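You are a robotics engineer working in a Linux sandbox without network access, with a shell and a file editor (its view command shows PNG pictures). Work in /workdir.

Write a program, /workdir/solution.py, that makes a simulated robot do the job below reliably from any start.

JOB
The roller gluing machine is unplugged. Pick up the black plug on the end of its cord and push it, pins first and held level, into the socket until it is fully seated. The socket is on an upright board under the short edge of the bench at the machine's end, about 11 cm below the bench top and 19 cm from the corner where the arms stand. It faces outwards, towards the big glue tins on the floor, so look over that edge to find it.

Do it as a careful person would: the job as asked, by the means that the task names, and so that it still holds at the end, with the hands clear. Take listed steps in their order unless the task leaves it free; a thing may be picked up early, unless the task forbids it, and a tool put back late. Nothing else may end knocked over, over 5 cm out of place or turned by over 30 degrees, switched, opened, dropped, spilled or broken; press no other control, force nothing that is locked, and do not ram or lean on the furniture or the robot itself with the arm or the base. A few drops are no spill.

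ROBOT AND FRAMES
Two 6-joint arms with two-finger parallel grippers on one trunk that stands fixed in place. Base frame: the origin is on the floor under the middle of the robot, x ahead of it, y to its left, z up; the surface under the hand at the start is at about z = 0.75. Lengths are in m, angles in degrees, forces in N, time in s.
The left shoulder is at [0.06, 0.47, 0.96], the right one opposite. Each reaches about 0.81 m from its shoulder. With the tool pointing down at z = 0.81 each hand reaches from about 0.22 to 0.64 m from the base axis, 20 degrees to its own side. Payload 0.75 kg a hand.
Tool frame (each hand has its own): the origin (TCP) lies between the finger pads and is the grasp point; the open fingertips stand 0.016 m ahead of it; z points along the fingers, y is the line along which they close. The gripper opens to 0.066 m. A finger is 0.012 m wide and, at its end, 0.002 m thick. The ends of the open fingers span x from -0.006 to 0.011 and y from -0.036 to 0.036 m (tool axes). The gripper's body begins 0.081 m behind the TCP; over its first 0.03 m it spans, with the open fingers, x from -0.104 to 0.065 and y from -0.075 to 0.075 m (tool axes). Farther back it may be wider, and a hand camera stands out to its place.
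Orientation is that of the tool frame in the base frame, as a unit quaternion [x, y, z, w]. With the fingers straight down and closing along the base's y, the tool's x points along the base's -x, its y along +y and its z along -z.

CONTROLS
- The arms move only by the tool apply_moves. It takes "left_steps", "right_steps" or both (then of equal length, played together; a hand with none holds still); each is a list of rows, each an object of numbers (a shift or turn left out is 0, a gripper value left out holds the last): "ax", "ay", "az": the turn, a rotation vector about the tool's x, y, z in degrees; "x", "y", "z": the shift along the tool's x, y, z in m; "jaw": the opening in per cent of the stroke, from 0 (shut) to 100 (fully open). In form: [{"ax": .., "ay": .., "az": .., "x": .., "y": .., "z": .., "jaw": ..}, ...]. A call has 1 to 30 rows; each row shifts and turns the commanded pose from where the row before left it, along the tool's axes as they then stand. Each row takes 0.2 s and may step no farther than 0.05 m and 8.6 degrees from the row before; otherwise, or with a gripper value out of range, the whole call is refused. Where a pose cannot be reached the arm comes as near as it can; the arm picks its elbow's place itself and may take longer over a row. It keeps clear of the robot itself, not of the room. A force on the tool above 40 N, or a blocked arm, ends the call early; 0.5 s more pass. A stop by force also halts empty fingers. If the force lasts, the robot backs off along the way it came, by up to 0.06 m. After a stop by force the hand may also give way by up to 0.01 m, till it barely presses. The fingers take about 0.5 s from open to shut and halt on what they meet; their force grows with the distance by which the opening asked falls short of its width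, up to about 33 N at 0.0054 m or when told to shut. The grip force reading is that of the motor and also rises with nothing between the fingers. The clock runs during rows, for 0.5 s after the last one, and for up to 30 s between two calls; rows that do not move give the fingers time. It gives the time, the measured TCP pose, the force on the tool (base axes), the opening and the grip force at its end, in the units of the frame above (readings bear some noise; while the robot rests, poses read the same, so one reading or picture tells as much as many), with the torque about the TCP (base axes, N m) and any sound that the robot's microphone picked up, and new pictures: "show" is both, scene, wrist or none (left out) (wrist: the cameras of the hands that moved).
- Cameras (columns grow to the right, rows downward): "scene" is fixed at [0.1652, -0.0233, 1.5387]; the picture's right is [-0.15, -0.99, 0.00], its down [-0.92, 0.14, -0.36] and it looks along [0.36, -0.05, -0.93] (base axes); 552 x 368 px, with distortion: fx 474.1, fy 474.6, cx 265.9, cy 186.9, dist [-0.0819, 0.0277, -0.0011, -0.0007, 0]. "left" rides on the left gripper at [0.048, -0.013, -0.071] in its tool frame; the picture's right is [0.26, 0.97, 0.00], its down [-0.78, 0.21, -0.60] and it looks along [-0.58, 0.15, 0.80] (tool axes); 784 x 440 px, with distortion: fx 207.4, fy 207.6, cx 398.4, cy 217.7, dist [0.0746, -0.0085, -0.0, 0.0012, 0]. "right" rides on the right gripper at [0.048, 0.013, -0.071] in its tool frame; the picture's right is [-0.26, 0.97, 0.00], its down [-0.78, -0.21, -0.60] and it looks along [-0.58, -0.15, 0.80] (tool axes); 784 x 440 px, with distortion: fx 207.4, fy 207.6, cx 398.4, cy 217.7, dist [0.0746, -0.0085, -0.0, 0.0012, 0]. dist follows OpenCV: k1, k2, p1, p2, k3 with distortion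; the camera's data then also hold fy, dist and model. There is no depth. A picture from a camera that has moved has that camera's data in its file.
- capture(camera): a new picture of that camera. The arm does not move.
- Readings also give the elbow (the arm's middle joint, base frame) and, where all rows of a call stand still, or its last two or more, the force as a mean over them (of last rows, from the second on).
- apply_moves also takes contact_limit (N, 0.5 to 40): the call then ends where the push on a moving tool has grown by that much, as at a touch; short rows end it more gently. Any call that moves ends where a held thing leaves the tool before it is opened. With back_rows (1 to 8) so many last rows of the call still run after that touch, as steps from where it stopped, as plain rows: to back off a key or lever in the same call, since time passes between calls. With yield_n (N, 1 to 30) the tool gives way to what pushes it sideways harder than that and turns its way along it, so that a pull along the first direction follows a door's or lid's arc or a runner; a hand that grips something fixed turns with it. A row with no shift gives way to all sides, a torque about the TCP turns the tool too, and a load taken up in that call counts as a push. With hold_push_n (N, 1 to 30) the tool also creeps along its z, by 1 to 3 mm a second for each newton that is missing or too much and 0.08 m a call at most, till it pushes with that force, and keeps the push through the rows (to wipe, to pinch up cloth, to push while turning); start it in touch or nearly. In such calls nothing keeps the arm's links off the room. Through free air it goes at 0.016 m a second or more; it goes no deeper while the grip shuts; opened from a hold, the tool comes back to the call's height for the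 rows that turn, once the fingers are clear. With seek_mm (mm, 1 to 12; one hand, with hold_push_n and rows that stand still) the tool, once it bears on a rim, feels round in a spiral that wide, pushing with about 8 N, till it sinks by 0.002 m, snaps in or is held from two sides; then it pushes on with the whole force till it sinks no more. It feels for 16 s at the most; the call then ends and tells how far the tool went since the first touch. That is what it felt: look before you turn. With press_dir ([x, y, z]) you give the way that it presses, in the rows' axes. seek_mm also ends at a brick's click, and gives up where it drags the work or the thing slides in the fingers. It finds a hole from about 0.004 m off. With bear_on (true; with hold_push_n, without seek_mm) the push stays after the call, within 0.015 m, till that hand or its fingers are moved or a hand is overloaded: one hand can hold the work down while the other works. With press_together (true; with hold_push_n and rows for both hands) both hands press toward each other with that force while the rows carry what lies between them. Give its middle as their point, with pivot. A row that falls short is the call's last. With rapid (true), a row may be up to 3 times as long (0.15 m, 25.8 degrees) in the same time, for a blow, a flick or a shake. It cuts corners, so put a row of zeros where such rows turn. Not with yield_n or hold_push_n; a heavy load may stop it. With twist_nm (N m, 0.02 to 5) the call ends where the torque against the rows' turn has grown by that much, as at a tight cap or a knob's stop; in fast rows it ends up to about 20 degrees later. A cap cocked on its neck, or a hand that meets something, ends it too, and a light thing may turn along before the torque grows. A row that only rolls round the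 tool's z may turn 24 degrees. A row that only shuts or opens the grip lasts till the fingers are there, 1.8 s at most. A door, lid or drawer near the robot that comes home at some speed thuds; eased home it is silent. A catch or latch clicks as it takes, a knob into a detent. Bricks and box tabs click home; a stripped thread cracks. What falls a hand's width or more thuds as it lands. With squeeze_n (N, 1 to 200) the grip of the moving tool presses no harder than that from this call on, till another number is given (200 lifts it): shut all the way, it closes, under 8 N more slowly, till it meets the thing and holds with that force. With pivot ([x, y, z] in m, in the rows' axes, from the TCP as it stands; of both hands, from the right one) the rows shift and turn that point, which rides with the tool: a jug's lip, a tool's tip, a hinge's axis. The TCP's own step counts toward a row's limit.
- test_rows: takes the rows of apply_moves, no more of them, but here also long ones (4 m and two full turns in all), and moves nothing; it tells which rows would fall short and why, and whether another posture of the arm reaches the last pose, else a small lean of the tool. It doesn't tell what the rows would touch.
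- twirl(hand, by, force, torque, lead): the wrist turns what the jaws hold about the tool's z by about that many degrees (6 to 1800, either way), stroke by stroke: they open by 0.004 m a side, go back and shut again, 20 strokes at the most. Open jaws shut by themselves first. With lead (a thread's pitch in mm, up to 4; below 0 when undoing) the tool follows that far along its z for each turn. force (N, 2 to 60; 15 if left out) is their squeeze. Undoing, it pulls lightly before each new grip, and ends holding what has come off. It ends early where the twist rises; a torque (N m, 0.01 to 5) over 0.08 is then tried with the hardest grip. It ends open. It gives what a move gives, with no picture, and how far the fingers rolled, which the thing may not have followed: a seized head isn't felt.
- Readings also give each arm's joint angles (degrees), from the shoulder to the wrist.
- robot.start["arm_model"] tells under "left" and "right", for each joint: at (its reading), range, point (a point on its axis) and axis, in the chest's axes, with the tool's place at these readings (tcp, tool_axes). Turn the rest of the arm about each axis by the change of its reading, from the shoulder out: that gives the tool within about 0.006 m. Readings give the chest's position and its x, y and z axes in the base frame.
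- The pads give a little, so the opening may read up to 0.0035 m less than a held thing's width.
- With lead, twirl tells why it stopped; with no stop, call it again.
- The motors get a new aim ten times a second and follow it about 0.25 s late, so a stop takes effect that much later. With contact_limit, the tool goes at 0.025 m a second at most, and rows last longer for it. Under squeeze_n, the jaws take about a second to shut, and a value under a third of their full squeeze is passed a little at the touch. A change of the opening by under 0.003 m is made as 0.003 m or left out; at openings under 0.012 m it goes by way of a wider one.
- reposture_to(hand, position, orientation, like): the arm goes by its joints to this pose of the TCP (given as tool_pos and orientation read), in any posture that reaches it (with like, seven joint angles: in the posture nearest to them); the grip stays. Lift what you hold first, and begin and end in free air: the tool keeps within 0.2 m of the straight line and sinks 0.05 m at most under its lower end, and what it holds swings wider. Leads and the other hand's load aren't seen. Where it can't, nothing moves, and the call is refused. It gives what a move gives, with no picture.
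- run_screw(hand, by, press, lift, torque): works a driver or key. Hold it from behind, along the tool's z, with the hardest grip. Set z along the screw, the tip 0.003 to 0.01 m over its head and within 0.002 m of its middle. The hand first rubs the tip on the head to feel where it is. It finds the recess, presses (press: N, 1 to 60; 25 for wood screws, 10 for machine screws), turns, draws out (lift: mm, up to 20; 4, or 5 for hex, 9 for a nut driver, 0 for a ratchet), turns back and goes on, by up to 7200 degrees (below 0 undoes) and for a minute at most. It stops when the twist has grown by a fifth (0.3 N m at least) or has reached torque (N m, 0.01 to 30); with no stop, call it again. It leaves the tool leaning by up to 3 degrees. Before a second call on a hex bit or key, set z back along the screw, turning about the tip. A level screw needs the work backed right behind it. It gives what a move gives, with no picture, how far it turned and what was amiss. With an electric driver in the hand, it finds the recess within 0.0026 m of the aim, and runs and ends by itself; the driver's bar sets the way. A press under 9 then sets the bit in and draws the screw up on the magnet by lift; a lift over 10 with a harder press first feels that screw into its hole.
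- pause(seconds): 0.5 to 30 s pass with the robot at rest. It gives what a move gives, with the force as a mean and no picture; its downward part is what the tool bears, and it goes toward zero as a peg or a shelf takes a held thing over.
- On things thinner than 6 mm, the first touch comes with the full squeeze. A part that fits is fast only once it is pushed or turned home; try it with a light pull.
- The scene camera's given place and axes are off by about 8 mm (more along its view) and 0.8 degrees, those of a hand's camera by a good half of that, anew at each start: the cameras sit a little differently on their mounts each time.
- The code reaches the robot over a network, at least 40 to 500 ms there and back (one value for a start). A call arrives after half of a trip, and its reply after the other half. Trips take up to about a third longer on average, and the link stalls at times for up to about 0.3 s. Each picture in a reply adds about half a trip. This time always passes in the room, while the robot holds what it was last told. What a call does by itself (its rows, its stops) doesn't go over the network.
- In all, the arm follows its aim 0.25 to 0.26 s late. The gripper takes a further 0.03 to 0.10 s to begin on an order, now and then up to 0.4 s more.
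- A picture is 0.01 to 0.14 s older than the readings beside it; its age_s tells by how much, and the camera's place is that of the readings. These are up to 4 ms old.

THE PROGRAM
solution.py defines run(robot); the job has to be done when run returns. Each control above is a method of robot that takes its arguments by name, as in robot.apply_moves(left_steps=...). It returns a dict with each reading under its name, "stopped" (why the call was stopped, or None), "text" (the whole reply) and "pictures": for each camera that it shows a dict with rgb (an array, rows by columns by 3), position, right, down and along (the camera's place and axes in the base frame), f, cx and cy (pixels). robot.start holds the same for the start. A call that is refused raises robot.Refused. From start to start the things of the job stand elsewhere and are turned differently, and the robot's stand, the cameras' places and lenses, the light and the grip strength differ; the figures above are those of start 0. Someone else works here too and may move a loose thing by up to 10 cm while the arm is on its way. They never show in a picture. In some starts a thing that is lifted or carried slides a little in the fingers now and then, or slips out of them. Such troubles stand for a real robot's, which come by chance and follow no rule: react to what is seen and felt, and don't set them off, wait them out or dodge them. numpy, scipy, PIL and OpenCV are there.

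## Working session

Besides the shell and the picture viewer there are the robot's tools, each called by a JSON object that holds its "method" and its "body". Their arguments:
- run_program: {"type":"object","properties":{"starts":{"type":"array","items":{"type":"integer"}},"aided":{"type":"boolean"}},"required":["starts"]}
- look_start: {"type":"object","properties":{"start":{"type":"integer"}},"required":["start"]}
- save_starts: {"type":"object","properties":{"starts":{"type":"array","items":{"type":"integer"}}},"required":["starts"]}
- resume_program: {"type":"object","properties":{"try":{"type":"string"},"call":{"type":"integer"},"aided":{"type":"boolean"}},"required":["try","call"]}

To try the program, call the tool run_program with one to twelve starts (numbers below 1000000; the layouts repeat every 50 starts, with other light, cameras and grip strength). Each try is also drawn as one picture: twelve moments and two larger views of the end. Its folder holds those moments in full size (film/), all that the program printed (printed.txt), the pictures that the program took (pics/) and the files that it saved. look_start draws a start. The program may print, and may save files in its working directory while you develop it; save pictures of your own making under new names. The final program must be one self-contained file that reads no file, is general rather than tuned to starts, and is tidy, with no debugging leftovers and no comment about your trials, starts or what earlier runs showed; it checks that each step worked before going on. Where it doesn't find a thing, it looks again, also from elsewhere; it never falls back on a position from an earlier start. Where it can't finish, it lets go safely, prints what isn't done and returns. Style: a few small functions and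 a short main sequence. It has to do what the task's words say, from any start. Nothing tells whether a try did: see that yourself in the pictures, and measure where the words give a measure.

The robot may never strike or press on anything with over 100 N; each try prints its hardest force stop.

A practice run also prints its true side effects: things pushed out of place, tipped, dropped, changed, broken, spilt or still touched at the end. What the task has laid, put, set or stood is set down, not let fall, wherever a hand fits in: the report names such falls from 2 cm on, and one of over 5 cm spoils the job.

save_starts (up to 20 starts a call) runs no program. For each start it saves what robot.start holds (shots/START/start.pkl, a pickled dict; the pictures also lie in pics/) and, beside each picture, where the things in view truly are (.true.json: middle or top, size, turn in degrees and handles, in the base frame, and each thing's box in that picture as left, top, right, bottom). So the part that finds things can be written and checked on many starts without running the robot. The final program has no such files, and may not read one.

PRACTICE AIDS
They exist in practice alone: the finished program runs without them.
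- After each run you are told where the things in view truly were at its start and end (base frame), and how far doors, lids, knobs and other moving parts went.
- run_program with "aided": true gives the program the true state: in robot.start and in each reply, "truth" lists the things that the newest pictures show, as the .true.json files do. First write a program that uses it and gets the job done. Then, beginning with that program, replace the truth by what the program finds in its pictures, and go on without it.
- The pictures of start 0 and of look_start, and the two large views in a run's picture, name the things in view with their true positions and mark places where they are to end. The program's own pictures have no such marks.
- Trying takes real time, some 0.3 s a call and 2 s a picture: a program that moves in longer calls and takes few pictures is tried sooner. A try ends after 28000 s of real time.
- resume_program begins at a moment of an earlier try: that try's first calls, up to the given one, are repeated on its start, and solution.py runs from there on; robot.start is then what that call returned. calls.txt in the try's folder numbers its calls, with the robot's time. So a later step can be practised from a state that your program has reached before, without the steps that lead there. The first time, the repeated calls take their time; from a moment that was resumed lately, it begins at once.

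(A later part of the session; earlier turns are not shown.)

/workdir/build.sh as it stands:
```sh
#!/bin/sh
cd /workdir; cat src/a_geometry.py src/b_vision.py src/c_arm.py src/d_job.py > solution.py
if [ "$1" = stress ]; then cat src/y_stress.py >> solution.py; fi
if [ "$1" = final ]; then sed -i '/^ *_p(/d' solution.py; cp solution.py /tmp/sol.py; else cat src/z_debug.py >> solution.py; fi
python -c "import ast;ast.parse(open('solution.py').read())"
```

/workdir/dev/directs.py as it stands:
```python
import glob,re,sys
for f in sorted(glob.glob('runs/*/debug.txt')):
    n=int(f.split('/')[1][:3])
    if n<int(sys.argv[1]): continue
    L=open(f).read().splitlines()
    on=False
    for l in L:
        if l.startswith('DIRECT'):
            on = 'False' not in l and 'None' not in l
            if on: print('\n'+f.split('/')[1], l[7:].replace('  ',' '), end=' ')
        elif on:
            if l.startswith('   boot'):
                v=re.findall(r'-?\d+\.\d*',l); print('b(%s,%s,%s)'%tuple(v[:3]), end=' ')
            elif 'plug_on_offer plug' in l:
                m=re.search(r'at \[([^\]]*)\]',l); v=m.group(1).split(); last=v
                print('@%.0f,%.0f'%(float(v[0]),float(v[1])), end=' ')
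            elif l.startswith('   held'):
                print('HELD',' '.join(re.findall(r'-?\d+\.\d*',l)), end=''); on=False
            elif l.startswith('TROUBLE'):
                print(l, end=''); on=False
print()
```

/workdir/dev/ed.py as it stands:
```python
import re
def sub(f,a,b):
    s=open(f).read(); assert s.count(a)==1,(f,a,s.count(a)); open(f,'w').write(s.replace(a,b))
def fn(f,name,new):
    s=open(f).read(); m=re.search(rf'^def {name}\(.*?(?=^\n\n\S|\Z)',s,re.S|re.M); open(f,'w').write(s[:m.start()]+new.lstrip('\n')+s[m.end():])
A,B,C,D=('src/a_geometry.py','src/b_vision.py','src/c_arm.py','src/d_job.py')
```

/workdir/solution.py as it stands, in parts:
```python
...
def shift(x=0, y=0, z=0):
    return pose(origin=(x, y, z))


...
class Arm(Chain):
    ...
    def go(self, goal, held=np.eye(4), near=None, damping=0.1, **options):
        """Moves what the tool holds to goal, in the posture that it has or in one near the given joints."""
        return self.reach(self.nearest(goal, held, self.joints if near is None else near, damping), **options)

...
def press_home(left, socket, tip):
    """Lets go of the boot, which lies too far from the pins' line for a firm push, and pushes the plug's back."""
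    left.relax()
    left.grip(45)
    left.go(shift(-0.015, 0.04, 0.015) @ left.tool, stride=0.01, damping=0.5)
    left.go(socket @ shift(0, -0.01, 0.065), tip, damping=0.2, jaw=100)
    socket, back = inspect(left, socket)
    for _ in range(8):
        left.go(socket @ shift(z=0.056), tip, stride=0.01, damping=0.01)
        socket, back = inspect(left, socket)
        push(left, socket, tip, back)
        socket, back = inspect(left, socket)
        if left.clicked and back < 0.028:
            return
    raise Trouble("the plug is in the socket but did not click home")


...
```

```bash
cd /workdir && python dev/directs.py 98; grep -n -E "^   tips|^   force|TROUBLE|^   spot|^   cord" runs/096_start198/debug.txt | cut -c1-130 | tail -150 | head -150
```

```text
098_start1503 [ 58.1 56.8 51.5 -8.9 47. -53.5] @449,-54 @449,-54 @449,-54 @449,-55 b(-0.5,-2.6,1.9) HELD -4. -1.3 2.2 1.3 -5.2 3.3
098_start1603 [ 58.  56.8 51.2 -8.5 47.1 -53.9] @449,-53 @449,-54 @449,-54 @449,-54 b(0.6,-1.3,0.2) HELD -1.4 -0.2 -0.4 0.4 -2.2 1.
098_start1608 [ 62.6 49.3 68.3 -21.  39.8 -39.9] @407,-35 @407,-35 @406,-34 @406,-37 b(4.2,-1.4,-0.8) HELD 0.7 -1.9 -3. 1. -1.5 0.5
098_start1653 [ 57.6 57.  51.3 -7.3 46.4 -55.3] @450,-54 @449,-54 @449,-54 @449,-54 b(0.3,-0.7,-0.1) HELD -1.5 0.3 -0.2 0.5 -3.1 1.3
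098_start1658 [ 61.8 49.4 66.1 -15.1 43. -43.7] @408,-34 @407,-35 @406,-35 @406,-37 b(1.4,-0.9,0.3) HELD -1.2 -1.2 -0.9 0.4 -3.2 1.7
098_start1703 [ 58.2 57.9 49.  -9.6 49. -53.4] @449,-52 @448,-53 @449,-54 @449,-54 b(0.7,0.5,-1.4) HELD -0.7 1.4 -0.6 1.8 -1.2 0.9
25:TROUBLE the plug turned away from the fingers
58:TROUBLE the plug was not lifted
101:TROUBLE the plug had to be put within better reach
154:TROUBLE the plug had to be put within better reach
237:   tips [ 17.5 -33.1  57.6   4.6   0.1   5.1] 
238:   cord False
243:   tips [  5.  -15.8  29.5  -0.   -0.    1.5] 
244:   cord False
249:   tips [-0.2 -2.3 16.   0.1  0.2  1. ] 
250:   cord False
255:   tips [-1.2  2.4 10.3  0.5  0.   0.6] 
260:   tips [-1.4  3.1  7.3  0.1  0.1  0.3] 
265:   tips [-1.1  2.6  6.4 -0.   0.3  0.3] 
270:   tips [-0.7  2.6  5.   0.1  0.   0.4] 
275:   tips [-0.9  2.8  3.8  0.1 -0.2  0.4] 
280:   tips [-0.7  2.2  3.   0.2  0.   0.4] 
285:   tips [ 0.1  0.9  1.7 -0.  -0.   0.4] 
290:   tips [-0.6  2.7  0.9  0.1 -0.   0.4] 
295:   tips [-1.6  0.1  1.5  0.1  0.5  0.3] 
300:   tips [-1.2  1.3  0.1 -0.1  0.4  0.3] 
302:   force 3
306:   tips [-1.7  1.9 -0.1 -0.1  0.   0.7] 
308:   force 5
312:   tips [-1.9  1.8 -0.2  0.3  1.1  0.3] 
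314:   force 7
318:   tips [-1.7  1.8 -0.4  2.   1.   1.2] 
324:   tips [  0.4 -42.8  58.6   1.1   0.3   0.3] 
325:   cord False
330:   tips [  0.6 -14.1  29.9  -0.3   0.    0.1] 
331:   cord False
336:   tips [ 0.8 -3.2 15.4  0.4  0.5 -0.1] 
337:   cord False
342:   tips [-0.3  1.2 10.4  0.2 -0.   0.4] 
347:   tips [-1.6  1.5  7.4  0.2  0.   0.4] 
352:   tips [-1.6  2.8  5.6  0.3  0.   0.4] 
357:   tips [-1.6  1.6  3.5  0.3 -0.2  0.3] 
362:   tips [ 0.4 -0.   2.1 -0.1 -0.4  0.2] 
367:   tips [-0.6  2.6  1.2  0.6  0.   0.1] 
372:   tips [-1.3  1.2  2.6  0.4 -0.3  0.1] 
377:   tips [-1.7 -0.3  1.1  0.3  0.2 -0.2] 
382:   tips [-1.9  2.8  0.3  0.3  0.2 -0. ] 
387:   tips [ 0.1  1.2  3.1  0.6 -0.3  0. ] 
389:   force 3
393:   tips [-1.   0.7  1.5  0.3 -0.3 -0.2] 
395:   force 5
399:   tips [-2.6  0.7 -0.   1.1 -0.3 -0.1] 
401:   force 7
405:   tips [-1.1 -0.8 -1.2  3.3 -0.4  0.1] 
411:   tips [ -1.8 -43.3  56.5  -1.2  -0.    1.6] 
412:   cord False
417:   tips [  2.8 -15.   31.    0.1  -0.3   0. ] 
418:   cord False
423:   tips [ 0.5 -4.1 14.8  0.   0.  -0.1] 
424:   cord False
429:   tips [ 0.3  1.7  9.   0.  -0.2 -0. ] 
434:   tips [ 2.7  1.   6.3 -0.  -0.  -0.2] 
439:   tips [ 0.5  0.8  3.9 -0.4 -0.1  0.1] 
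444:   tips [ 0.3  1.   2.6 -0.2  0.  -0.1] 
449:   tips [ 0.7  2.4 -0.4 -0.1 -0.1 -0. ] 
454:   tips [0.2 1.2 2.9 0.2 0.3 0.2] 
459:   tips [ 1.   0.6  0.4 -0.4  0.1 -0.1] 
461:   force 3
465:   tips [-2.   2.9 -0.1  0.2  0.4  0.2] 
467:   force 5
471:   tips [-2.4  3.2 -0.3  1.6  0.8  0.6] 
473:   force 7
477:   tips [-1.7  1.3 -0.7  3.9  0.8  1.5] 
483:   tips [ -0.3 -43.6  57.5  -0.8   0.1   0.2] 
484:   cord False
489:   tips [  0.7 -14.2  30.4   0.4   1.1   0.6] 
490:   cord False
495:   tips [-0.  -2.8 15.2 -0.1  0.9  1. ] 
496:   cord False
501:   tips [-2.4  1.8  9.5  0.2  1.2  1.2] 
506:   tips [-2.2  2.3  6.4  0.   1.1  1.2] 
511:   tips [-2.4  2.7  4.1 -0.3  1.2  1.1] 
516:   tips [-1.7  0.8  1.7 -0.5  1.1  1.1] 
521:   tips [-2.3  2.9  0.9 -0.6  1.1  1. ] 
526:   tips [ 1.3 -0.5  0.8 -0.6  0.7  0.8] 
531:   tips [-2.5  0.5  1.1 -0.3  1.2  1.3] 
536:   tips [-2.2  2.8  0.2 -0.4  1.1  1.1] 
541:   tips [-2.4  2.2  1.7 -0.1  0.9  1.3] 
546:   tips [ 1.2 -0.1  3.4 -0.2  0.4  1.2] 
548:   force 3
552:   tips [-0.6 -1.2 -0.7 -1.  -2.8  1.1] 
554:   force 5
558:   tips [-0.4 -0.7 -3.   2.3 -4.9 -0.9] 
560:   force 7
564:   tips [ 0.1 -0.4 -5.3 -2.7 -5.6 -0.5] 
566:   force 9
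570:   tips [ 0.2 -0.1 -6.7 -5.6 -2.3  0.9] 
572:   force 11
576:   tips [ 0.3  0.3 -7.5 -4.4  0.1  0.8] 
578:   force 13
582:   tips [-0.1  0.6 -7.8 -3.8  2.1  0.7] 
584:   force 15
588:   tips [-0.2  0.7 -7.8 -3.1  2.2  0.7] 
590:   force 18
594:   tips [-0.2  0.9 -8.2 -2.7  3.   0.7] 
600:   tips 0.76 [ 0.4  0.3 -7.  -1.6  1.1  1.6] 
603:   tips 0.73 [ 0.7  0.4 -7.3 -1.7  1.   1.6] 
604:   spot [-0. -0.]
626:   tips 0.66 [  0.3  -0.1 -12.6  -1.    1.3   1.2] 
629:   tips 0.7 [  0.3  -0.2 -12.8  -1.5   1.2   1.2] 
630:   spot [-0.  0.]
650:   tips 0.71 [  0.    0.  -14.3  -0.9   1.1   1.4] 
653:   tips 0.68 [  0.3  -0.1 -14.2  -1.3   0.9   1.2] 
654:   spot [-0.  0.]
674:   tips 0.67 [  0.3  -0.  -15.3  -0.5   1.    1. ] 
677:   tips 0.67 [  0.4  -0.3 -15.5  -1.    0.9   1.2] 
678:   spot [-0. -0.]
700:   tips 0.66 [  0.3   0.1 -15.3  -0.5   1.    1.4] 
703:   tips 0.66 [  0.3  -0.2 -15.6  -0.9   0.8   1.3] 
704:   spot [-0.  0.]
732:   tips 0.69 [  0.5   0.2 -17.2  -0.6   0.9   0.7] 
735:   tips 0.68 [  0.   -0.4 -16.2  -1.    0.9   1.3] 
736:   spot [-0.  0.]
759:   tips 0.61 [ -0.   -0.2 -16.5  -0.3   1.3   1.2] 
762:   tips 0.67 [  0.1  -0.3 -17.3  -1.    1.    1.2] 
763:   spot [-0.  0.]
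787:   tips 0.5 [  0.   -0.4 -17.3  -0.7   0.8   1.4] 
```

```bash
cd /workdir && sed -n 245,318p runs/096_start198/debug.txt | grep -E "lead_to|press|tips" | sed 's/fetch_and_start>start_pins>//' | cut -c1-200
```

```text
  c171 approach>bring>go>reach>lead_to left p[477.4  79.7 683.5] q[  38.9   56.2   95.9  149.1   24.  -161.4] lag[ 0.5  0.9 -1.   0.6 -0.  -0.7] w10.1 F[-9.9 11.1 10. ] {'stride': 0.012}
   tips [-0.2 -2.3 16.   0.1  0.2  1. ] 
  c173 line_up>go>reach>lead_to left p[475.8  73.6 678.5] q[  39.9   57.3   94.8  152.3   23.6 -164. ] lag[ 0.4  0.9 -0.8  0.1  0.4 -0.2] w10.1 F[-10.9  10.7   9.7] {'stride': 0.01}
   tips [-1.2  2.4 10.3  0.5  0.   0.6] 
  c175 line_up>go>reach>lead_to left p[475.2  70.8 677.7] q[  40.2   57.6   94.6  153.5   24.1 -165. ] lag[ 0.5  0.7 -0.9  0.2  0.2  0. ] w10.1 F[-9.2  9.1 10.7] {'stride': 0.01}
   tips [-1.4  3.1  7.3  0.1  0.1  0.3] 
  c177 line_up>go>reach>lead_to left p[475.7  69.9 678.1] q[  40.3   57.7   94.4  153.8   24.  -165.2] lag[ 0.6  0.7 -0.9  0.3 -0.2 -0.1] w10.1 F[-9.9 10.2 10.1] {'stride': 0.01}
   tips [-1.1  2.6  6.4 -0.   0.3  0.3] 
  c179 line_up>go>reach>lead_to left p[475.6  68.4 678. ] q[  40.6   57.7   94.2  154.5   23.6 -165.7] lag[ 0.4  0.6 -0.8 -0.3 -0.   0.4] w10.1 F[-8.9  9.5  8.9] {'stride': 0.01}
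   tips [-0.7  2.6  5.   0.1  0.   0.4] 
  c181 line_up>go>reach>lead_to left p[475.4  66.8 678.5] q[  40.9   57.7   94.   155.5   23.2 -166.2] lag[ 0.3 -1.9 -0.7 -0.6  0.1  0.4] w10.1 F[-2.8  5.  -8.1] {'stride': 0.01}
   tips [-0.9  2.8  3.8  0.1 -0.2  0.4] 
  c183 line_up>go>reach>lead_to left p[475.7  66.2 678.7] q[  40.9   57.7   93.8  155.3   23.1 -166.1] lag[ 0.5 -2.  -0.7  0.3  0.3 -0.3] w10.1 F[ -2.9   3.8 -10.1] {'stride': 0.01}
   tips [-0.7  2.2  3.   0.2  0.   0.4] 
  c185 line_up>go>reach>lead_to left p[476.6  64.7 680.3] q[  41.    57.6   93.6  155.1   22.9 -166. ] lag[ 0.4 -2.1 -0.5  0.1  0.4 -0.2] w10.1 F[-4.4  5.1 -9.4] {'stride': 0.01}
   tips [ 0.1  0.9  1.7 -0.  -0.   0.4] 
  c187 line_up>go>reach>lead_to left p[475.5  63.7 678.4] q[  41.2   57.9   93.4  155.3   22.8 -166.3] lag[ 0.5  0.7 -0.8 -0.1  0.   0.1] w10.1 F[-10.8  10.5  10.7] {'stride': 0.01}
   tips [-0.6  2.7  0.9  0.1 -0.   0.4] 
  c189 line_up>go>reach>lead_to left p[475.2  63.9 681.1] q[  41.1   57.4   93.7  155.1   22.7 -166.6] lag[ 0.5 -2.   0.2  0.6  0.  -0.4] w10.1 F[ 10.3  -8.9 -17.3] {'stride': 0.01}
   tips [-1.6  0.1  1.5  0.1  0.5  0.3] 
  c191 line_up>go>reach>lead_to left p[474.9  62.9 680. ] q[  41.4   57.6   93.5  155.8   22.6 -167. ] lag[ 0.4  0.8 -1.  -0.3  0.   0.4] w10.1 F[-10.4  10.9   9.4] {'stride': 0.01}
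   tips [-1.2  1.3  0.1 -0.1  0.4  0.3] 
  c193 slide_in>urge>press left p[474.3  62.2 679.2] q[  41.5   57.7   93.4  156.    22.3 -166.8] lag[ 0.6  0.4 -0.8  0.   0.3 -0.3] w10.1 F[-8.1 11.3  6.8] {'rest': 2}
   tips [-1.7  1.9 -0.1 -0.1  0.   0.7] 
  c195 slide_in>urge>press left p[474.4  61.7 679.6] q[  41.7   57.7   93.4  157.2   22.2 -168. ] lag[ 0.8  0.3 -0.9 -1.   0.6  0.7] w10.1 F[-7.  11.8  7.3] {'rest': 2}
   tips [-1.9  1.8 -0.2  0.3  1.1  0.3] 
  c197 slide_in>urge>press left p[474.9  60.4 680.6] q[  41.8   57.6   93.2  157.2   22.2 -167.8] lag[ 1.2  0.2 -0.9  0.6  0.6 -0.1] w10.1 F[-8.1 13.6  6. ] {'rest': 2}
   tips [-1.7  1.8 -0.4  2.   1.   1.2] 
```

```bash
cd /workdir && python - <<'E'
exec(open('dev/ed.py').read())
sub(D,'''    for _ in range(8):
        left.go(socket @ shift(z=0.056)''','''    for _ in range(12):
        left.go(socket @ shift(z=0.056)''')
E
./build.sh final && cp -r src src_099 && cp solution.py solution_final_099.py.bak && awk 'length>120' solution.py; grep -n -E "_p\(|open\(|pickle|truth|debug|start [0-9]" solution.py; python -m pyflakes solution.py 2>&1 | head; wc -l solution.py; sed -n 1,300p solution.py
```

```text
python3.13: No module named pyflakes
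1026 solution.py
"""Plugs the roller gluing machine in.

The left hand's camera finds the socket under the bench's edge. The right hand picks the plug up by its body and
holds it out. The left hand takes it by the cord's boot (straight from the bench if the boot points up within reach),
steers the pins into the holes by sight, lets go, and pushes on the plug's back till it clicks home.
"""
import itertools

import cv2
import numpy as np
from scipy.optimize import least_squares
from scipy.spatial.transform import Rotation

MM = 0.001


# ---------------------------------------------------------------- poses (4 x 4 matrices)

def pose(axes=np.eye(3), origin=(0, 0, 0)):
    return np.vstack([np.column_stack([axes, origin]), [0, 0, 0, 1]])


def shift(x=0, y=0, z=0):
    return pose(origin=(x, y, z))


def turn(x=0, y=0, z=0):
    return pose(Rotation.from_rotvec((x, y, z), degrees=True).as_matrix())


def aim(z, x):
    """The turn whose z axis is z and whose x axis is nearest to x."""
    z, y = unit(z), unit(np.cross(z, x))
    return pose(np.column_stack([np.cross(y, z), y, z]))


def unit(v):
    return np.asarray(v) / (np.linalg.norm(v, axis=-1, keepdims=True) + 1e-12)


def inv(a):
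    return np.linalg.inv(a)


def carry(a, points):
    return np.asarray(points) @ a[:3, :3].T + a[:3, 3]


def between(a, b):
    """The shift and the turn (degrees) that lead from a to b, in a's axes."""
    d = inv(a) @ b
    return np.r_[d[:3, 3], Rotation.from_matrix(d[:3, :3]).as_rotvec(degrees=True)]


def moved(a, by):
    return a @ shift(*by[:3]) @ turn(*by[3:])


def heading(a, near):
    """The direction of the pose's x axis, counted so that it lies within half a turn of near."""
    return (np.degrees(np.arctan2(a[1, 0], a[0, 0])) - near + 180) % 360 + near - 180


# ---------------------------------------------------------------- shapes (convex parts, as points)

def rounded(corners, radius):
    k = np.arange(150) + 0.5
    z, angle = 1 - k / 75, 2.39996 * k
    ball = np.column_stack([np.sqrt(1 - z * z) * np.cos(angle), np.sqrt(1 - z * z) * np.sin(angle), z])
    return (np.array(corners, float)[:, None] + radius * ball).reshape(-1, 3) * MM


def block(x, y, z, radius):
    return rounded(list(itertools.product(*[(a + radius, b - radius) for a, b in (x, y, z)])), radius)


def ring(centre, radius, axis):
    angle = np.linspace(0, 2 * np.pi, 24, endpoint=False)
    circle = radius * np.column_stack([np.cos(angle), np.sin(angle), 0 * angle])
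    return (np.roll(circle, axis + 1, 1) + centre) * MM


def fingers(width, front, back):
    """The two wedges of a gripper between two depths (mm) along the tool's z."""
    tip, root = np.array([-2.2, 7.9, 0.35, 2.0]), np.array([-17.7, 17.6, 4.35, 20.4])
    cuts = [(tip + (root - tip) * (16 - z) / 46, z) for z in (front, back)]
    return [np.array([(x, side * (width / 2 / MM + y), z) for cut, z in cuts for x in cut[:2] for y in cut[2:]]) * MM
            for side in (1, -1)]


def finger_shape(width, back):
    """The fingers' outline from their tips to a depth (mm) along the tool's z."""
    return [(part, 1) for part in fingers(width, 16, back)] + [(part, None) for part in fingers(width, back + 1, -60)]


# A shape lists its parts with a weight for their outlines: above 0 for a dark part, below 0 for a bright one,
# None for a part that only hides others.
# The plug's origin is the middle of its body, its pins point along -z and its cord along -y.
# The socket's origin is the middle of its face, and its z points out of the face.
BODY = block((-18, 18), (-20, 20), (-12, 12), 6)
BOOT = np.vstack([ring((0, y, 0), 5.5, 1) for y in (-18, -35.5)])
PINS = [rounded([(x, 0, -12), (x, 0, -28.7)], 2.3) for x in (-9.5, 9.5)]
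PLUG = [(BODY, 1), (BOOT, 1)]
SOCKET = [(block((-42, 42), (-42, 42), (-9.5, 0), 3), -0.5)] + [(ring((x, 0, 0.4), 2.65, 2), 3) for x in (-9.5, 9.5)]
PIN_TIPS, GRIPPED = shift(z=-0.031), shift(y=-0.027)
HAND = block((-110, 75), (-85, 85), (-230, 20), 5)
HAND_CORNERS = np.array([(x, side * y, z) for side in (1, -1) for x, y, z in
                         ((22, 75, -81), (-22, 75, -81), (65, 25, -67), (-104, 25, -95))]) * MM
OPEN_TIPS = np.array([(3, 35, 16), (3, -35, 16)]) * MM
BENCH = 0.75
LYING = BENCH + 0.025        # the height of the plug's middle on the bench


# ---------------------------------------------------------------- seeing

GLARE = 0.35        # pixels by which the bright side of an edge spreads over the dark one


def best(fits):
    return max(fits, key=lambda fit: fit[0], default=(0, None))


class View:
    """A picture, the camera that took it, and the fitting of outlines to its edges."""

    def __init__(self, picture):
        axes = np.column_stack([picture[k] for k in ("right", "down", "along")])
        self.place = pose(axes, picture["position"])
        self.lens = np.array([[picture["f"], 0, picture["cx"]], [0, picture["fy"], picture["cy"]], [0, 0, 1]])
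        self.dist = np.array(picture["dist"], float)
        self.rgb = np.asarray(picture["rgb"], np.float32)
        self.grey = self.rgb @ np.float32([0.45, 0.45, 0.1])
        self.level = cv2.GaussianBlur(self.grey, (0, 0), 5) + 15
        self.logs = np.log(cv2.GaussianBlur(self.rgb, (0, 0), 0.8) + 12)
        self.warmth = self.logs[..., 0] - self.logs[..., 2]
        self.size = np.array(self.grey.shape[::-1])
        self.hidden = np.zeros(self.grey.shape, np.uint8)

    def pixels(self, points):
        p = carry(inv(self.place), points)
        xy = p[:, :2] / np.maximum(p[:, 2:], 0.2 * np.linalg.norm(p, axis=1, keepdims=True))
        r2 = np.minimum((xy * xy).sum(1, keepdims=True), 4)
        xy = xy * (1 + self.dist[0] * r2 + self.dist[1] * r2 * r2) + r2 * self.dist[3:1:-1] \
            + 2 * xy * (xy @ self.dist[3:1:-1])[:, None]
        return xy * self.lens.diagonal()[:2] + self.lens[:2, 2]

    def rays(self, pixels):
        xy = cv2.undistortPoints(np.float64(pixels).reshape(-1, 1, 2), self.lens, self.dist)[:, 0]
        return np.column_stack([xy, np.ones(len(xy))]) @ self.place[:3, :3].T

    def cover(self, parts, margin=0):
        mask = np.zeros(self.grey.shape, np.uint8)
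        for part in parts:
            hull = np.int32(np.round(cv2.convexHull(np.float32(self.pixels(part)))))
            cv2.fillConvexPoly(mask, hull, 1)
            if margin:
                cv2.polylines(mask, [hull], True, 1, 2 * margin)
        return mask

    def outline(self, shape, at):
        """Points on the shape's outline (own frame), their outward normals in the picture, and their signs."""
        found, hulls = [], []
        for part, sign in shape:
            uv = self.pixels(carry(at, part))
            k = cv2.convexHull(np.float32(uv), returnPoints=False)[:, 0]
            hulls.append(uv[k])
            if sign is not None:
                k = np.r_[k, k[0]]
                run = np.r_[0, np.cumsum(np.linalg.norm(np.diff(uv[k], axis=0), axis=1))]
                s = np.arange(0, run[-1], 2.0)
                on, ahead, behind = (np.column_stack([np.interp((s + d) % run[-1], run, c)
                                                      for c in np.column_stack([uv[k], part[k]]).T])
                                     for d in (0, 1, -1))
                normal = unit((ahead - behind)[:, 1::-1] * (1, -1))
                found.append(np.column_stack([on, normal, np.full(len(s), sign), np.full(len(s), len(hulls) - 1)]))
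        found = np.vstack(found)
        found = found[np.all((found[:, :2] > 3) & (found[:, :2] < self.size - 4), axis=1)]
        for i, hull in enumerate(hulls):
            sides = unit((np.roll(hull, -1, 0) - hull)[:, ::-1] * (1, -1))
            outside = (found[:, :2] @ sides.T - (hull * sides).sum(1)).max(1) > 1.5
            found = found[outside | (found[:, 8] == i) | (found[:, 7] * (shape[i][1] or 0) < 0)]
        found = found[self.hidden[np.int32(found[:, 1]), np.int32(found[:, 0])] == 0]
        return found[:, 2:5], found[:, 5:7], found[:, 7]

    def slopes(self, blur):
        soft = cv2.GaussianBlur(self.grey, (0, 0), blur)
        return np.dstack(np.gradient(soft)[::-1]) * (blur + 0.7) / self.level[..., None]

    @staticmethod
    def edges(slopes, uv, normal, sign):
        """How strongly the picture brightens outwards (sign above 0) or darkens (below 0) at uv[point, k]."""
        rise = (cv2.remap(slopes, np.float32(uv), None, cv2.INTER_LINEAR) * normal[:, None]).sum(2)
        return rise * np.sign(sign)[:, None]

    def search(self, shape, guesses, reach, keep):
        """Slides each guess across the picture by up to reach pixels; gives the best poses."""
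        slopes, ranked = self.slopes(1.8), []
        steps = np.array(list(itertools.product(np.arange(-reach, reach + 1, 2.0), repeat=2)))
        for at in guesses:
            points, normal, sign = (a[::2] for a in self.outline(shape, at))
            if len(points) > 8:
                uv = self.pixels(carry(at, points))[:, None] + steps
                score = np.abs(sign) @ np.tanh(self.edges(slopes, uv, normal, sign) / 0.15) / (np.abs(sign).sum() + 8)
                here = self.pixels([at[:3, 3]])[0]
                rays = unit(self.rays([here, here + steps[score.argmax()]]))
                slide = (rays[1] - rays[0]) * np.linalg.norm(at[:3, 3] - self.place[:3, 3])
                ranked.append((score.max(), shift(*slide) @ at))
        return [at for _, at in sorted(ranked, key=lambda r: -r[0])[:keep]]

    def fit(self, shape, at, prior, doubt, widths=(3, 3, 2, 2, 1.5, 1.5, 1, 1)):
        """Draws the outline on to the edges, held to prior with the doubt (m, degrees); gives a score and the pose."""
        slopes, across = self.slopes(0.7), np.arange(-8, 8.1, 0.25)
        stiffness, tiny = np.diag(1 / np.square(doubt)), np.array([1e-5] * 3 + [1e-2] * 3)
        for width in widths:
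            points, normal, sign = self.outline(shape, at)
            if len(points) < 10:
                return 0, at
            uv = self.pixels(carry(at, points))
            outward = (across - GLARE * np.sign(sign)[:, None])[..., None] * normal[:, None]
            edge = np.maximum(self.edges(slopes, uv[:, None] + outward, normal, sign), 0)
            peak, inner = np.zeros_like(edge), edge[:, 1:-1]
            peak[:, 1:-1] = np.tanh(inner / 0.12) ** 2 * (inner > edge[:, :-2]) * (inner >= edge[:, 2:])
            jac = np.column_stack([((self.pixels(carry(moved(at, d), points)) - uv) * normal).sum(1)
                                   for d in np.diag(tiny)]) / tiny
            step = np.zeros(6)
            for _ in range(4):
                like = peak * np.exp(-0.5 * ((across - (jac @ step)[:, None]) / width) ** 2)
                like *= np.abs(sign)[:, None] / (like.sum(1, keepdims=True) + 0.25)
                weight = like.sum(1)[:, None] / (4 * width ** 2)
                step = np.linalg.solve(jac.T @ (weight * jac) + stiffness,
                                       jac.T @ (like @ across) / (4 * width ** 2) + stiffness @ between(at, prior))
            at = moved(at, step)
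        agree = (np.sqrt(peak) * np.exp(-0.5 * (across - (jac @ step)[:, None]) ** 2)).max(1)
        return np.abs(sign) @ agree / (np.abs(sign).sum() + 10), at

    def find(self, shape, guess, spread, doubt, turns=(np.eye(4),)):
        """The best fit within spread (m) of the guess, tried with each of the turns: its score and its pose."""
        sight = guess[:3, 3] - self.place[:3, 3]
        far = np.linalg.norm(sight)
        depths = 0.03 * np.arange(-int(spread / far / 0.03), int(spread / far / 0.03) + 1)
        guesses = [shift(*sight * depth) @ guess @ other for depth in depths for other in turns]
        starts = self.search(shape, guesses, 2 * np.ceil(0.6 * spread / far * self.lens[0, 0]), 6 + len(turns) // 7)
        return best([(0, guess)] + [self.fit(shape, at, at, [spread] * 3 + list(doubt)) for at in starts])

    def from_above(self, low, high, level):
        """A map of the level plane between two corners, 2 mm a pixel: its points and how far each is from black."""
        x, y = np.meshgrid(np.arange(low[0], high[0], 2 * MM), np.arange(low[1], high[1], 2 * MM))
        points = np.dstack([x, y, np.full(x.shape, level)])
        uv = np.float32(self.pixels(points.reshape(-1, 3)).reshape(*x.shape, 2))
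        gaudy = np.minimum(self.logs[..., 1], np.log(180)) + 2 * np.abs(self.warmth + 0.15)
        gaudy[self.hidden > 0] = np.nan
        return points, cv2.remap(np.float32(gaudy), uv, None, cv2.INTER_NEAREST, borderValue=np.nan)


def dark_spots(view, corner):
    """The three likeliest places on the bench where a dark, plug-sized thing has bare wood beside it."""
    points, gaudy = view.from_above(corner + (-0.08, -0.42), corner + (0.46, 0.11), LYING)

    def round_about(radius):
        angles = np.linspace(0, 2 * np.pi, 24, endpoint=False)
        steps = np.int32(np.round(radius * np.column_stack([np.cos(angles), np.sin(angles)])))
        return np.sort([np.roll(gaudy, step, (0, 1)) for step in steps], axis=0)

    score = np.nan_to_num(round_about(21)[7:14].mean(0) - np.maximum(round_about(6)[20], round_about(2)[20]))
    score[np.isnan(round_about(21)[17] + round_about(12)[23])] = 0
    score = cv2.GaussianBlur(score, (0, 0), 2)
    peaks = (score == cv2.dilate(score, np.ones((31, 31)))) & (score > 0.4)
    peaks[:35], peaks[-35:], peaks[:, :35], peaks[:, -35:] = (False,) * 4
    return points[peaks][np.argsort(-score[peaks])[:3]]


def boot_showing(view, plug):
    """How much of the boot's place beside the body looks black (up to 1), or like wood, lit or shaded (down to -1)."""
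    body, boot, about = (view.cover([carry(plug, part)]) for part in (BODY, BOOT, 2 * BODY))
    if not np.any(about > body):
        return 0
    black = view.grey < 0.75 * np.percentile(view.grey[about > body], 70)
    black &= view.warmth < np.median(view.warmth[about > body]) - 0.08
    return np.where(black, 1, -1)[boot > body].sum() / (boot.sum() + 1)


def cord_across(view, socket):
    """Whether something dark lies across the middle of the socket's face, where the plug has to sit."""
    holes = view.cover([carry(socket, hole) for hole, _ in SOCKET[1:]], 2)
    grey = view.grey[view.cover([carry(socket, ring((0, 0, 0), 32, 2))]) > (view.hidden | holes)]
    return grey.size > 0 and np.mean(grey < 0.4 * np.percentile(grey, 80)) > 0.04


def clutter_test(view, corner, spot):
    """A function that tells which points are seen against things on the bench, other than the one at the spot."""
    def patch(x, y):
        return view.cover([np.r_[corner, BENCH] + block(x, y, (0, 0), 0)])

    logs = np.log(cv2.medianBlur(np.uint8(view.rgb), 13) + 12.0)
    logs -= np.median(logs[patch((45, 280), (-220, -45)) > 0], axis=0)
    not_wood = (np.abs(logs).max(2) > 0.5) | (np.ptp(logs, axis=2) > 0.14)
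    not_wood[view.cover([spot + ring((0, 0, 0), 40, 2)]) > 0] = False
    clutter = cv2.dilate(not_wood * patch((45, 560), (-500, -45)), np.ones((21, 21))).T
    return lambda points: clutter[tuple(np.int32(np.clip(view.pixels(points), 0, view.size - 1)).T)]
```

{"method": "run_program", "body": {"starts": [2000,2001,2002,2003,2004,2005,2006,2007,2008,2009]}}

```text
start 2000: the program ran to its end; ended at 154 s after 82 calls; force stops 0; side effects: none; picture: runs/099_start2000/film.png
truly, at the start (base frame, m): roller gluing machine plug middle [0.467, -0.085, 0.77], turned -4.0 degrees; socket middle [0.53, -0.002, 0.64], turned -180.0 degrees; roller gluing machine cord middle [0.669, -0.008, 0.678]
truly, at the end (base frame, m): roller gluing machine plug middle [0.53, 0.012, 0.64], turned 1.0 degrees; socket middle [0.53, -0.002, 0.64], turned -180.0 degrees; roller gluing machine cord middle [0.73, 0.003, 0.568]; tangle of rubber bands middle [0.715, -0.12, 0.769], turned 105.0 degrees; tangle of rubber bands middle [0.773, -0.105, 0.769], turned 105.0 degrees; tangle of rubber bands middle [0.737, -0.204, 0.769], turned 105.0 degrees; batch card middle [0.652, -0.57, 0.759], turned 99.0 degrees; white work tray middle [0.665, -0.385, 0.765], turned 90.0 degrees; glued block of batch cards middle [0.648, -0.575, 0.755], turned 92.0 degrees; rubber band tin middle [0.766, -0.195, 0.769], turned 105.0 degrees; tangle of rubber bands middle [0.795, -0.187, 0.769], turned 105.0 degrees; wooden mallet middle [0.794, -0.316, 0.804], turned 151.0 degrees
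The plug is seated in the socket.

start 2001: the program ran to its end; ended at 130 s after 84 calls; force stops 0; side effects: none; picture: runs/099_start2001/film.png
truly, at the start (base frame, m): roller gluing machine plug middle [0.493, -0.085, 0.771], turned -123.0 degrees; socket middle [0.48, -0.002, 0.64], turned -180.0 degrees; wooden mallet middle [0.745, -0.316, 0.804], turned 151.0 degrees; tangle of rubber bands middle [0.665, -0.12, 0.769], turned 105.0 degrees; tangle of rubber bands middle [0.687, -0.203, 0.769], turned 105.0 degrees; white work tray middle [0.615, -0.385, 0.765], turned 90.0 degrees; tangle of rubber bands middle [0.709, -0.284, 0.769], turned 105.0 degrees; rubber band tin middle [0.716, -0.194, 0.769], turned 105.0 degrees; tangle of rubber bands middle [0.723, -0.105, 0.769], turned 105.0 degrees
truly, at the end (base frame, m): roller gluing machine plug middle [0.48, 0.012, 0.64], turned 0.0 degrees; socket middle [0.48, -0.002, 0.64], turned -180.0 degrees; roller gluing machine cord middle [0.657, 0.014, 0.628]; tangle of rubber bands middle [0.665, -0.12, 0.769], turned 105.0 degrees; tangle of rubber bands middle [0.723, -0.105, 0.769], turned 105.0 degrees; white work tray middle [0.615, -0.385, 0.765], turned 90.0 degrees; batch card middle [0.602, -0.57, 0.759], turned 99.0 degrees; glued block of batch cards middle [0.598, -0.575, 0.755], turned 92.0 degrees; wooden mallet middle [0.745, -0.316, 0.804], turned 151.0 degrees; rubber band tin middle [0.716, -0.194, 0.769], turned 105.0 degrees; rubber stamp middle [0.595, -0.7, 0.79], turned 90.0 degrees
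The plug is seated in the socket.

start 2002: the program ran to its end; ended at 173 s after 99 calls; force stops 0; side effects: none; picture: runs/099_start2002/film.png
truly, at the start (base frame, m): roller gluing machine plug middle [0.475, -0.037, 0.771], turned 89.0 degrees; socket middle [0.43, 0.048, 0.64], turned -180.0 degrees; wooden mallet middle [0.694, -0.266, 0.804], turned 151.0 degrees; tangle of rubber bands middle [0.615, -0.07, 0.769], turned 105.0 degrees; white work tray middle [0.565, -0.335, 0.765], turned 90.0 degrees; tangle of rubber bands middle [0.637, -0.154, 0.769], turned 105.0 degrees; tangle of rubber bands middle [0.659, -0.235, 0.769], turned 105.0 degrees; rubber band tin middle [0.666, -0.145, 0.769], turned 105.0 degrees; tangle of rubber bands middle [0.673, -0.055, 0.769], turned 105.0 degrees; tangle of rubber bands middle [0.695, -0.137, 0.769], turned 105.0 degrees
truly, at the end (base frame, m): roller gluing machine plug middle [0.43, 0.062, 0.64], turned -1.0 degrees; socket middle [0.43, 0.048, 0.64], turned -180.0 degrees; tangle of rubber bands middle [0.615, -0.07, 0.769], turned 105.0 degrees; roller gluing machine cord middle [0.659, 0.042, 0.576]; batch card middle [0.552, -0.52, 0.759], turned 99.0 degrees; glued block of batch cards middle [0.548, -0.525, 0.755], turned 92.0 degrees; tangle of rubber bands middle [0.673, -0.055, 0.769], turned 105.0 degrees; white work tray middle [0.565, -0.335, 0.765], turned 90.0 degrees; rubber stamp middle [0.545, -0.65, 0.79], turned 90.0 degrees; tangle of rubber bands middle [0.637, -0.154, 0.769], turned 105.0 degrees; wooden mallet middle [0.694, -0.266, 0.804], turned 151.0 degrees; rubber band tin middle [0.666, -0.145, 0.769], turned 105.0 degrees; yellow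 pull ring middle [0.671, -0.409, 0.752], turned 98.0 degrees; tangle of rubber bands middle [0.695, -0.137, 0.769], turned 105.0 degrees; tally sheet middle [0.687, -0.507, 0.764], its own corners [[0.772, -0.577, 0.763], [0.781, -0.45, 0.764], [0.602, -0.437, 0.764], [0.593, -0.565, 0.763]], 100% lying open; glue pot lid middle [0.72, -0.359, 0.834], turned 90.0 degrees
Once more: the plug left the right hand.
The plug is seated in the socket.

start 2003: the program ran to its end; ended at 101 s after 64 calls; force stops 0; side effects: none; picture: runs/099_start2003/film.png
truly, at the start (base frame, m): roller gluing machine plug middle [0.443, -0.06, 0.766], turned -55.0 degrees; socket middle [0.48, -0.002, 0.64], turned -180.0 degrees; wooden mallet middle [0.745, -0.316, 0.804], turned 151.0 degrees
truly, at the end (base frame, m): roller gluing machine plug middle [0.48, 0.012, 0.64], turned -1.0 degrees; socket middle [0.48, -0.002, 0.64], turned -180.0 degrees; roller gluing machine cord middle [0.601, 0.007, 0.578]; tangle of rubber bands middle [0.665, -0.12, 0.769], turned 105.0 degrees; tangle of rubber bands middle [0.723, -0.105, 0.769], turned 105.0 degrees; white work tray middle [0.615, -0.385, 0.765], turned 90.0 degrees; batch card middle [0.602, -0.57, 0.759], turned 99.0 degrees; glued block of batch cards middle [0.598, -0.575, 0.755], turned 92.0 degrees; tangle of rubber bands middle [0.687, -0.203, 0.769], turned 105.0 degrees; wooden mallet middle [0.745, -0.316, 0.804], turned 151.0 degrees; rubber band tin middle [0.716, -0.194, 0.769], turned 105.0 degrees; rubber stamp middle [0.595, -0.7, 0.79], turned 90.0 degrees; tangle of rubber bands middle [0.745, -0.187, 0.769], turned 105.0 degrees
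The plug is seated in the socket.

start 2004: the program ran to its end; ended at 263 s after 148 calls; force stops 13, the hardest at 40 N; side effects: none; picture: runs/099_start2004/film.png
truly, at the start (base frame, m): roller gluing machine plug middle [0.511, -0.056, 0.771], turned -125.0 degrees; socket middle [0.48, 0.048, 0.64], turned -180.0 degrees; wooden mallet middle [0.744, -0.266, 0.804], turned 151.0 degrees; tangle of rubber bands middle [0.665, -0.07, 0.769], turned 105.0 degrees; white work tray middle [0.615, -0.335, 0.765], turned 90.0 degrees; tangle of rubber bands middle [0.687, -0.154, 0.769], turned 105.0 degrees
truly, at the end (base frame, m): roller gluing machine plug middle [0.48, 0.062, 0.64], turned 0.0 degrees; socket middle [0.48, 0.048, 0.64], turned -180.0 degrees; roller gluing machine cord middle [0.668, 0.061, 0.624]; tangle of rubber bands middle [0.665, -0.07, 0.769], turned 105.0 degrees; tangle of rubber bands middle [0.723, -0.055, 0.769], turned 105.0 degrees; batch card middle [0.602, -0.52, 0.759], turned 99.0 degrees; glued block of batch cards middle [0.598, -0.525, 0.755], turned 92.0 degrees; rubber stamp middle [0.595, -0.65, 0.79], turned 90.0 degrees; white work tray middle [0.615, -0.335, 0.765], turned 90.0 degrees; tangle of rubber bands middle [0.687, -0.154, 0.769], turned 105.0 degrees; rubber band tin middle [0.716, -0.145, 0.769], turned 105.0 degrees; tangle of rubber bands middle [0.745, -0.137, 0.769], turned 105.0 degrees; wooden mallet middle [0.744, -0.266, 0.804], turned 151.0 degrees
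Once more: the right hand met something.
Once more: the plug left the right hand.
The plug is seated in the socket.

start 2005: the program ran to its end; ended at 132 s after 86 calls; force stops 0; side effects: none; picture: runs/099_start2005/film.png
truly, at the start (base frame, m): roller gluing machine plug middle [0.492, -0.132, 0.771], turned 168.0 degrees; socket middle [0.48, -0.002, 0.64], turned -180.0 degrees; wooden mallet middle [0.745, -0.316, 0.804], turned 151.0 degrees; tangle of rubber bands middle [0.665, -0.12, 0.769], turned 105.0 degrees
truly, at the end (base frame, m): roller gluing machine plug middle [0.48, 0.013, 0.64], turned -1.0 degrees; socket middle [0.48, -0.002, 0.64], turned -180.0 degrees; tangle of rubber bands middle [0.665, -0.12, 0.769], turned 105.0 degrees; roller gluing machine cord middle [0.701, -0.004, 0.573]; tangle of rubber bands middle [0.723, -0.105, 0.769], turned 105.0 degrees; white work tray middle [0.615, -0.385, 0.765], turned 90.0 degrees; batch card middle [0.602, -0.57, 0.759], turned 99.0 degrees; glued block of batch cards middle [0.598, -0.575, 0.755], turned 92.0 degrees; rubber band tin middle [0.716, -0.194, 0.769], turned 105.0 degrees; wooden mallet middle [0.745, -0.316, 0.804], turned 151.0 degrees; rubber stamp middle [0.595, -0.7, 0.79], turned 90.0 degrees; tangle of rubber bands middle [0.745, -0.187, 0.769], turned 105.0 degrees
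The plug is seated in the socket.

start 2006: the program ran to its end; ended at 128 s after 85 calls; force stops 0; side effects: none; picture: runs/099_start2006/film.png
truly, at the start (base frame, m): roller gluing machine plug middle [0.482, -0.089, 0.771], turned 101.0 degrees; socket middle [0.48, -0.002, 0.64], turned -180.0 degrees; wooden mallet middle [0.744, -0.316, 0.804], turned 151.0 degrees
truly, at the end (base frame, m): roller gluing machine plug middle [0.48, 0.012, 0.64], turned -1.0 degrees; socket middle [0.48, -0.002, 0.64], turned -180.0 degrees; tangle of rubber bands middle [0.665, -0.12, 0.769], turned 105.0 degrees; roller gluing machine cord middle [0.706, -0.012, 0.574]; tangle of rubber bands middle [0.723, -0.105, 0.769], turned 105.0 degrees; white work tray middle [0.615, -0.385, 0.765], turned 90.0 degrees; batch card middle [0.602, -0.57, 0.759], turned 99.0 degrees; glued block of batch cards middle [0.598, -0.575, 0.755], turned 92.0 degrees; tangle of rubber bands middle [0.687, -0.204, 0.769], turned 105.0 degrees; wooden mallet middle [0.744, -0.316, 0.804], turned 151.0 degrees; rubber band tin middle [0.716, -0.195, 0.769], turned 105.0 degrees; rubber stamp middle [0.595, -0.7, 0.79], turned 90.0 degrees; tangle of rubber bands middle [0.745, -0.187, 0.769], turned 105.0 degrees
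The plug is seated in the socket.

start 2007: the program ran to its end; ended at 121 s after 82 calls; force stops 0; side effects: none; picture: runs/099_start2007/film.png
truly, at the start (base frame, m): roller gluing machine plug middle [0.447, -0.17, 0.771], turned 151.0 degrees; socket middle [0.43, -0.002, 0.64], turned -180.0 degrees; wooden mallet middle [0.695, -0.316, 0.804], turned 151.0 degrees; tangle of rubber bands middle [0.615, -0.12, 0.769], turned 105.0 degrees; white work tray middle [0.565, -0.385, 0.765], turned 90.0 degrees; tangle of rubber bands middle [0.637, -0.203, 0.769], turned 105.0 degrees; tangle of rubber bands middle [0.659, -0.284, 0.769], turned 105.0 degrees; rubber band tin middle [0.666, -0.194, 0.769], turned 105.0 degrees; tangle of rubber bands middle [0.673, -0.105, 0.769], turned 105.0 degrees; tangle of rubber bands middle [0.695, -0.187, 0.769], turned 105.0 degrees; roller gluing machine cord middle [0.61, -0.003, 0.638]; tangle of rubber bands middle [0.717, -0.269, 0.769], turned 105.0 degrees
truly, at the end (base frame, m): roller gluing machine plug middle [0.43, 0.012, 0.64], turned 0.0 degrees; socket middle [0.43, -0.002, 0.64], turned -180.0 degrees; tangle of rubber bands middle [0.615, -0.12, 0.769], turned 105.0 degrees; roller gluing machine cord middle [0.653, -0.001, 0.575]; white work tray middle [0.565, -0.385, 0.765], turned 90.0 degrees; batch card middle [0.552, -0.57, 0.759], turned 99.0 degrees; glued block of batch cards middle [0.548, -0.575, 0.755], turned 92.0 degrees; wooden mallet middle [0.695, -0.316, 0.804], turned 151.0 degrees; rubber band tin middle [0.666, -0.194, 0.769], turned 105.0 degrees; yellow pull ring middle [0.672, -0.459, 0.752], turned 98.0 degrees; glue pot lid middle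 [0.72, -0.408, 0.834], turned 90.0 degrees; tangle of rubber bands middle [0.659, -0.284, 0.769], turned 105.0 degrees; tally sheet middle [0.687, -0.557, 0.764], its own corners [[0.773, -0.627, 0.763], [0.782, -0.499, 0.764], [0.602, -0.487, 0.764], [0.593, -0.615, 0.763]], 100% lying open
The plug is seated in the socket.

start 2008: the program ran to its end; ended at 144 s after 73 calls; force stops 0; side effects: none; picture: runs/099_start2008/film.png
truly, at the start (base frame, m): roller gluing machine plug middle [0.396, -0.041, 0.766], turned -54.0 degrees; socket middle [0.48, -0.002, 0.64], turned -180.0 degrees
truly, at the end (base frame, m): roller gluing machine plug middle [0.48, 0.012, 0.64], turned 1.0 degrees; socket middle [0.48, -0.002, 0.64], turned -180.0 degrees; roller gluing machine cord middle [0.6, 0.001, 0.577]; tangle of rubber bands middle [0.665, -0.12, 0.769], turned 105.0 degrees; tangle of rubber bands middle [0.723, -0.105, 0.769], turned 105.0 degrees; white work tray middle [0.615, -0.385, 0.765], turned 90.0 degrees; batch card middle [0.602, -0.57, 0.759], turned 99.0 degrees; glued block of batch cards middle [0.598, -0.575, 0.755], turned 92.0 degrees; wooden mallet middle [0.744, -0.316, 0.804], turned 151.0 degrees; tangle of rubber bands middle [0.687, -0.204, 0.769], turned 105.0 degrees; rubber band tin middle [0.716, -0.195, 0.769], turned 105.0 degrees; rubber stamp middle [0.595, -0.7, 0.79], turned 90.0 degrees; tangle of rubber bands middle [0.745, -0.187, 0.769], turned 105.0 degrees
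The plug is seated in the socket.

start 2009: the program ran to its end; ended at 151 s after 108 calls; force stops 0; side effects: none; picture: runs/099_start2009/film.png
truly, at the start (base frame, m): roller gluing machine plug middle [0.523, -0.136, 0.771], turned -85.0 degrees; socket middle [0.53, -0.052, 0.64], turned -180.0 degrees; wooden mallet middle [0.794, -0.366, 0.804], turned 151.0 degrees; white work tray middle [0.665, -0.435, 0.765], turned 90.0 degrees; tangle of rubber bands middle [0.715, -0.17, 0.769], turned 105.0 degrees; tangle of rubber bands middle [0.737, -0.254, 0.769], turned 105.0 degrees
truly, at the end (base frame, m): roller gluing machine plug middle [0.53, -0.038, 0.64], turned 1.0 degrees; socket middle [0.53, -0.052, 0.64], turned -180.0 degrees; roller gluing machine cord middle [0.662, -0.026, 0.661]; tangle of rubber bands middle [0.715, -0.17, 0.769], turned 105.0 degrees; tangle of rubber bands middle [0.737, -0.254, 0.769], turned 105.0 degrees; white work tray middle [0.665, -0.435, 0.765], turned 90.0 degrees; rubber band tin middle [0.766, -0.245, 0.769], turned 105.0 degrees; wooden mallet middle [0.794, -0.366, 0.804], turned 151.0 degrees; batch card middle [0.652, -0.62, 0.759], turned 99.0 degrees; glued block of batch cards middle [0.648, -0.625, 0.755], turned 92.0 degrees
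The plug is seated in the socket.
```

```bash
cd /workdir && ls runs/099_start2004; sed -n 1,75p runs/099_start2004/calls.txt | cut -c1-230
```

```text
calls.txt
film
film.png
pics
printed.txt
solution.py
1 2.6 s apply_moves
2 7.5 s apply_moves
3 8.3 s apply_moves
4 9.6 s capture
5 13.4 s apply_moves
6 14.2 s apply_moves
7 24.1 s apply_moves
8 25.9 s apply_moves
9 26.8 s apply_moves
10 32.2 s apply_moves
11 33.0 s apply_moves
12 34.5 s apply_moves
13 36.0 s apply_moves
14 37.3 s apply_moves
15 39.2 s apply_moves
16 41.6 s apply_moves
17 43.0 s apply_moves
18 44.5 s apply_moves
19 45.7 s apply_moves
20 50.0 s apply_moves
21 51.2 s apply_moves
22 52.9 s apply_moves
23 54.1 s apply_moves
24 55.1 s apply_moves
25 56.5 s apply_moves
26 57.5 s apply_moves
27 62.2 s apply_moves
28 66.8 s apply_moves
29 67.7 s apply_moves
30 68.8 s capture
31 72.5 s apply_moves
32 73.3 s apply_moves
33 82.6 s apply_moves
34 84.2 s apply_moves
35 85.0 s apply_moves
36 90.8 s apply_moves
37 91.6 s apply_moves
38 93.0 s apply_moves
39 93.8 s apply_moves
40 94.7 s apply_moves
41 95.5 s apply_moves
42 96.3 s apply_moves
43 98.2 s apply_moves
44 99.7 s apply_moves
45 101.2 s apply_moves
46 102.5 s apply_moves
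47 103.7 s apply_moves
48 105.5 s apply_moves
49 108.0 s apply_moves
50 109.5 s apply_moves
51 110.9 s apply_moves
52 112.1 s apply_moves
53 116.3 s apply_moves
54 117.8 s apply_moves
55 120.2 s apply_moves
56 121.7 s apply_moves
57 123.5 s apply_moves
58 124.5 s apply_moves
59 125.6 s apply_moves
60 126.8 s apply_moves
61 128.0 s apply_moves
62 132.3 s apply_moves
63 136.9 s apply_moves
64 137.8 s apply_moves
65 138.8 s capture
66 142.8 s apply_moves
67 143.6 s apply_moves
68 152.8 s apply_moves
69 154.4 s apply_moves
70 155.3 s apply_moves
71 161.1 s apply_moves
72 161.9 s apply_moves
73 163.4 s apply_moves
74 164.7 s apply_moves
75 165.5 s apply_moves
```

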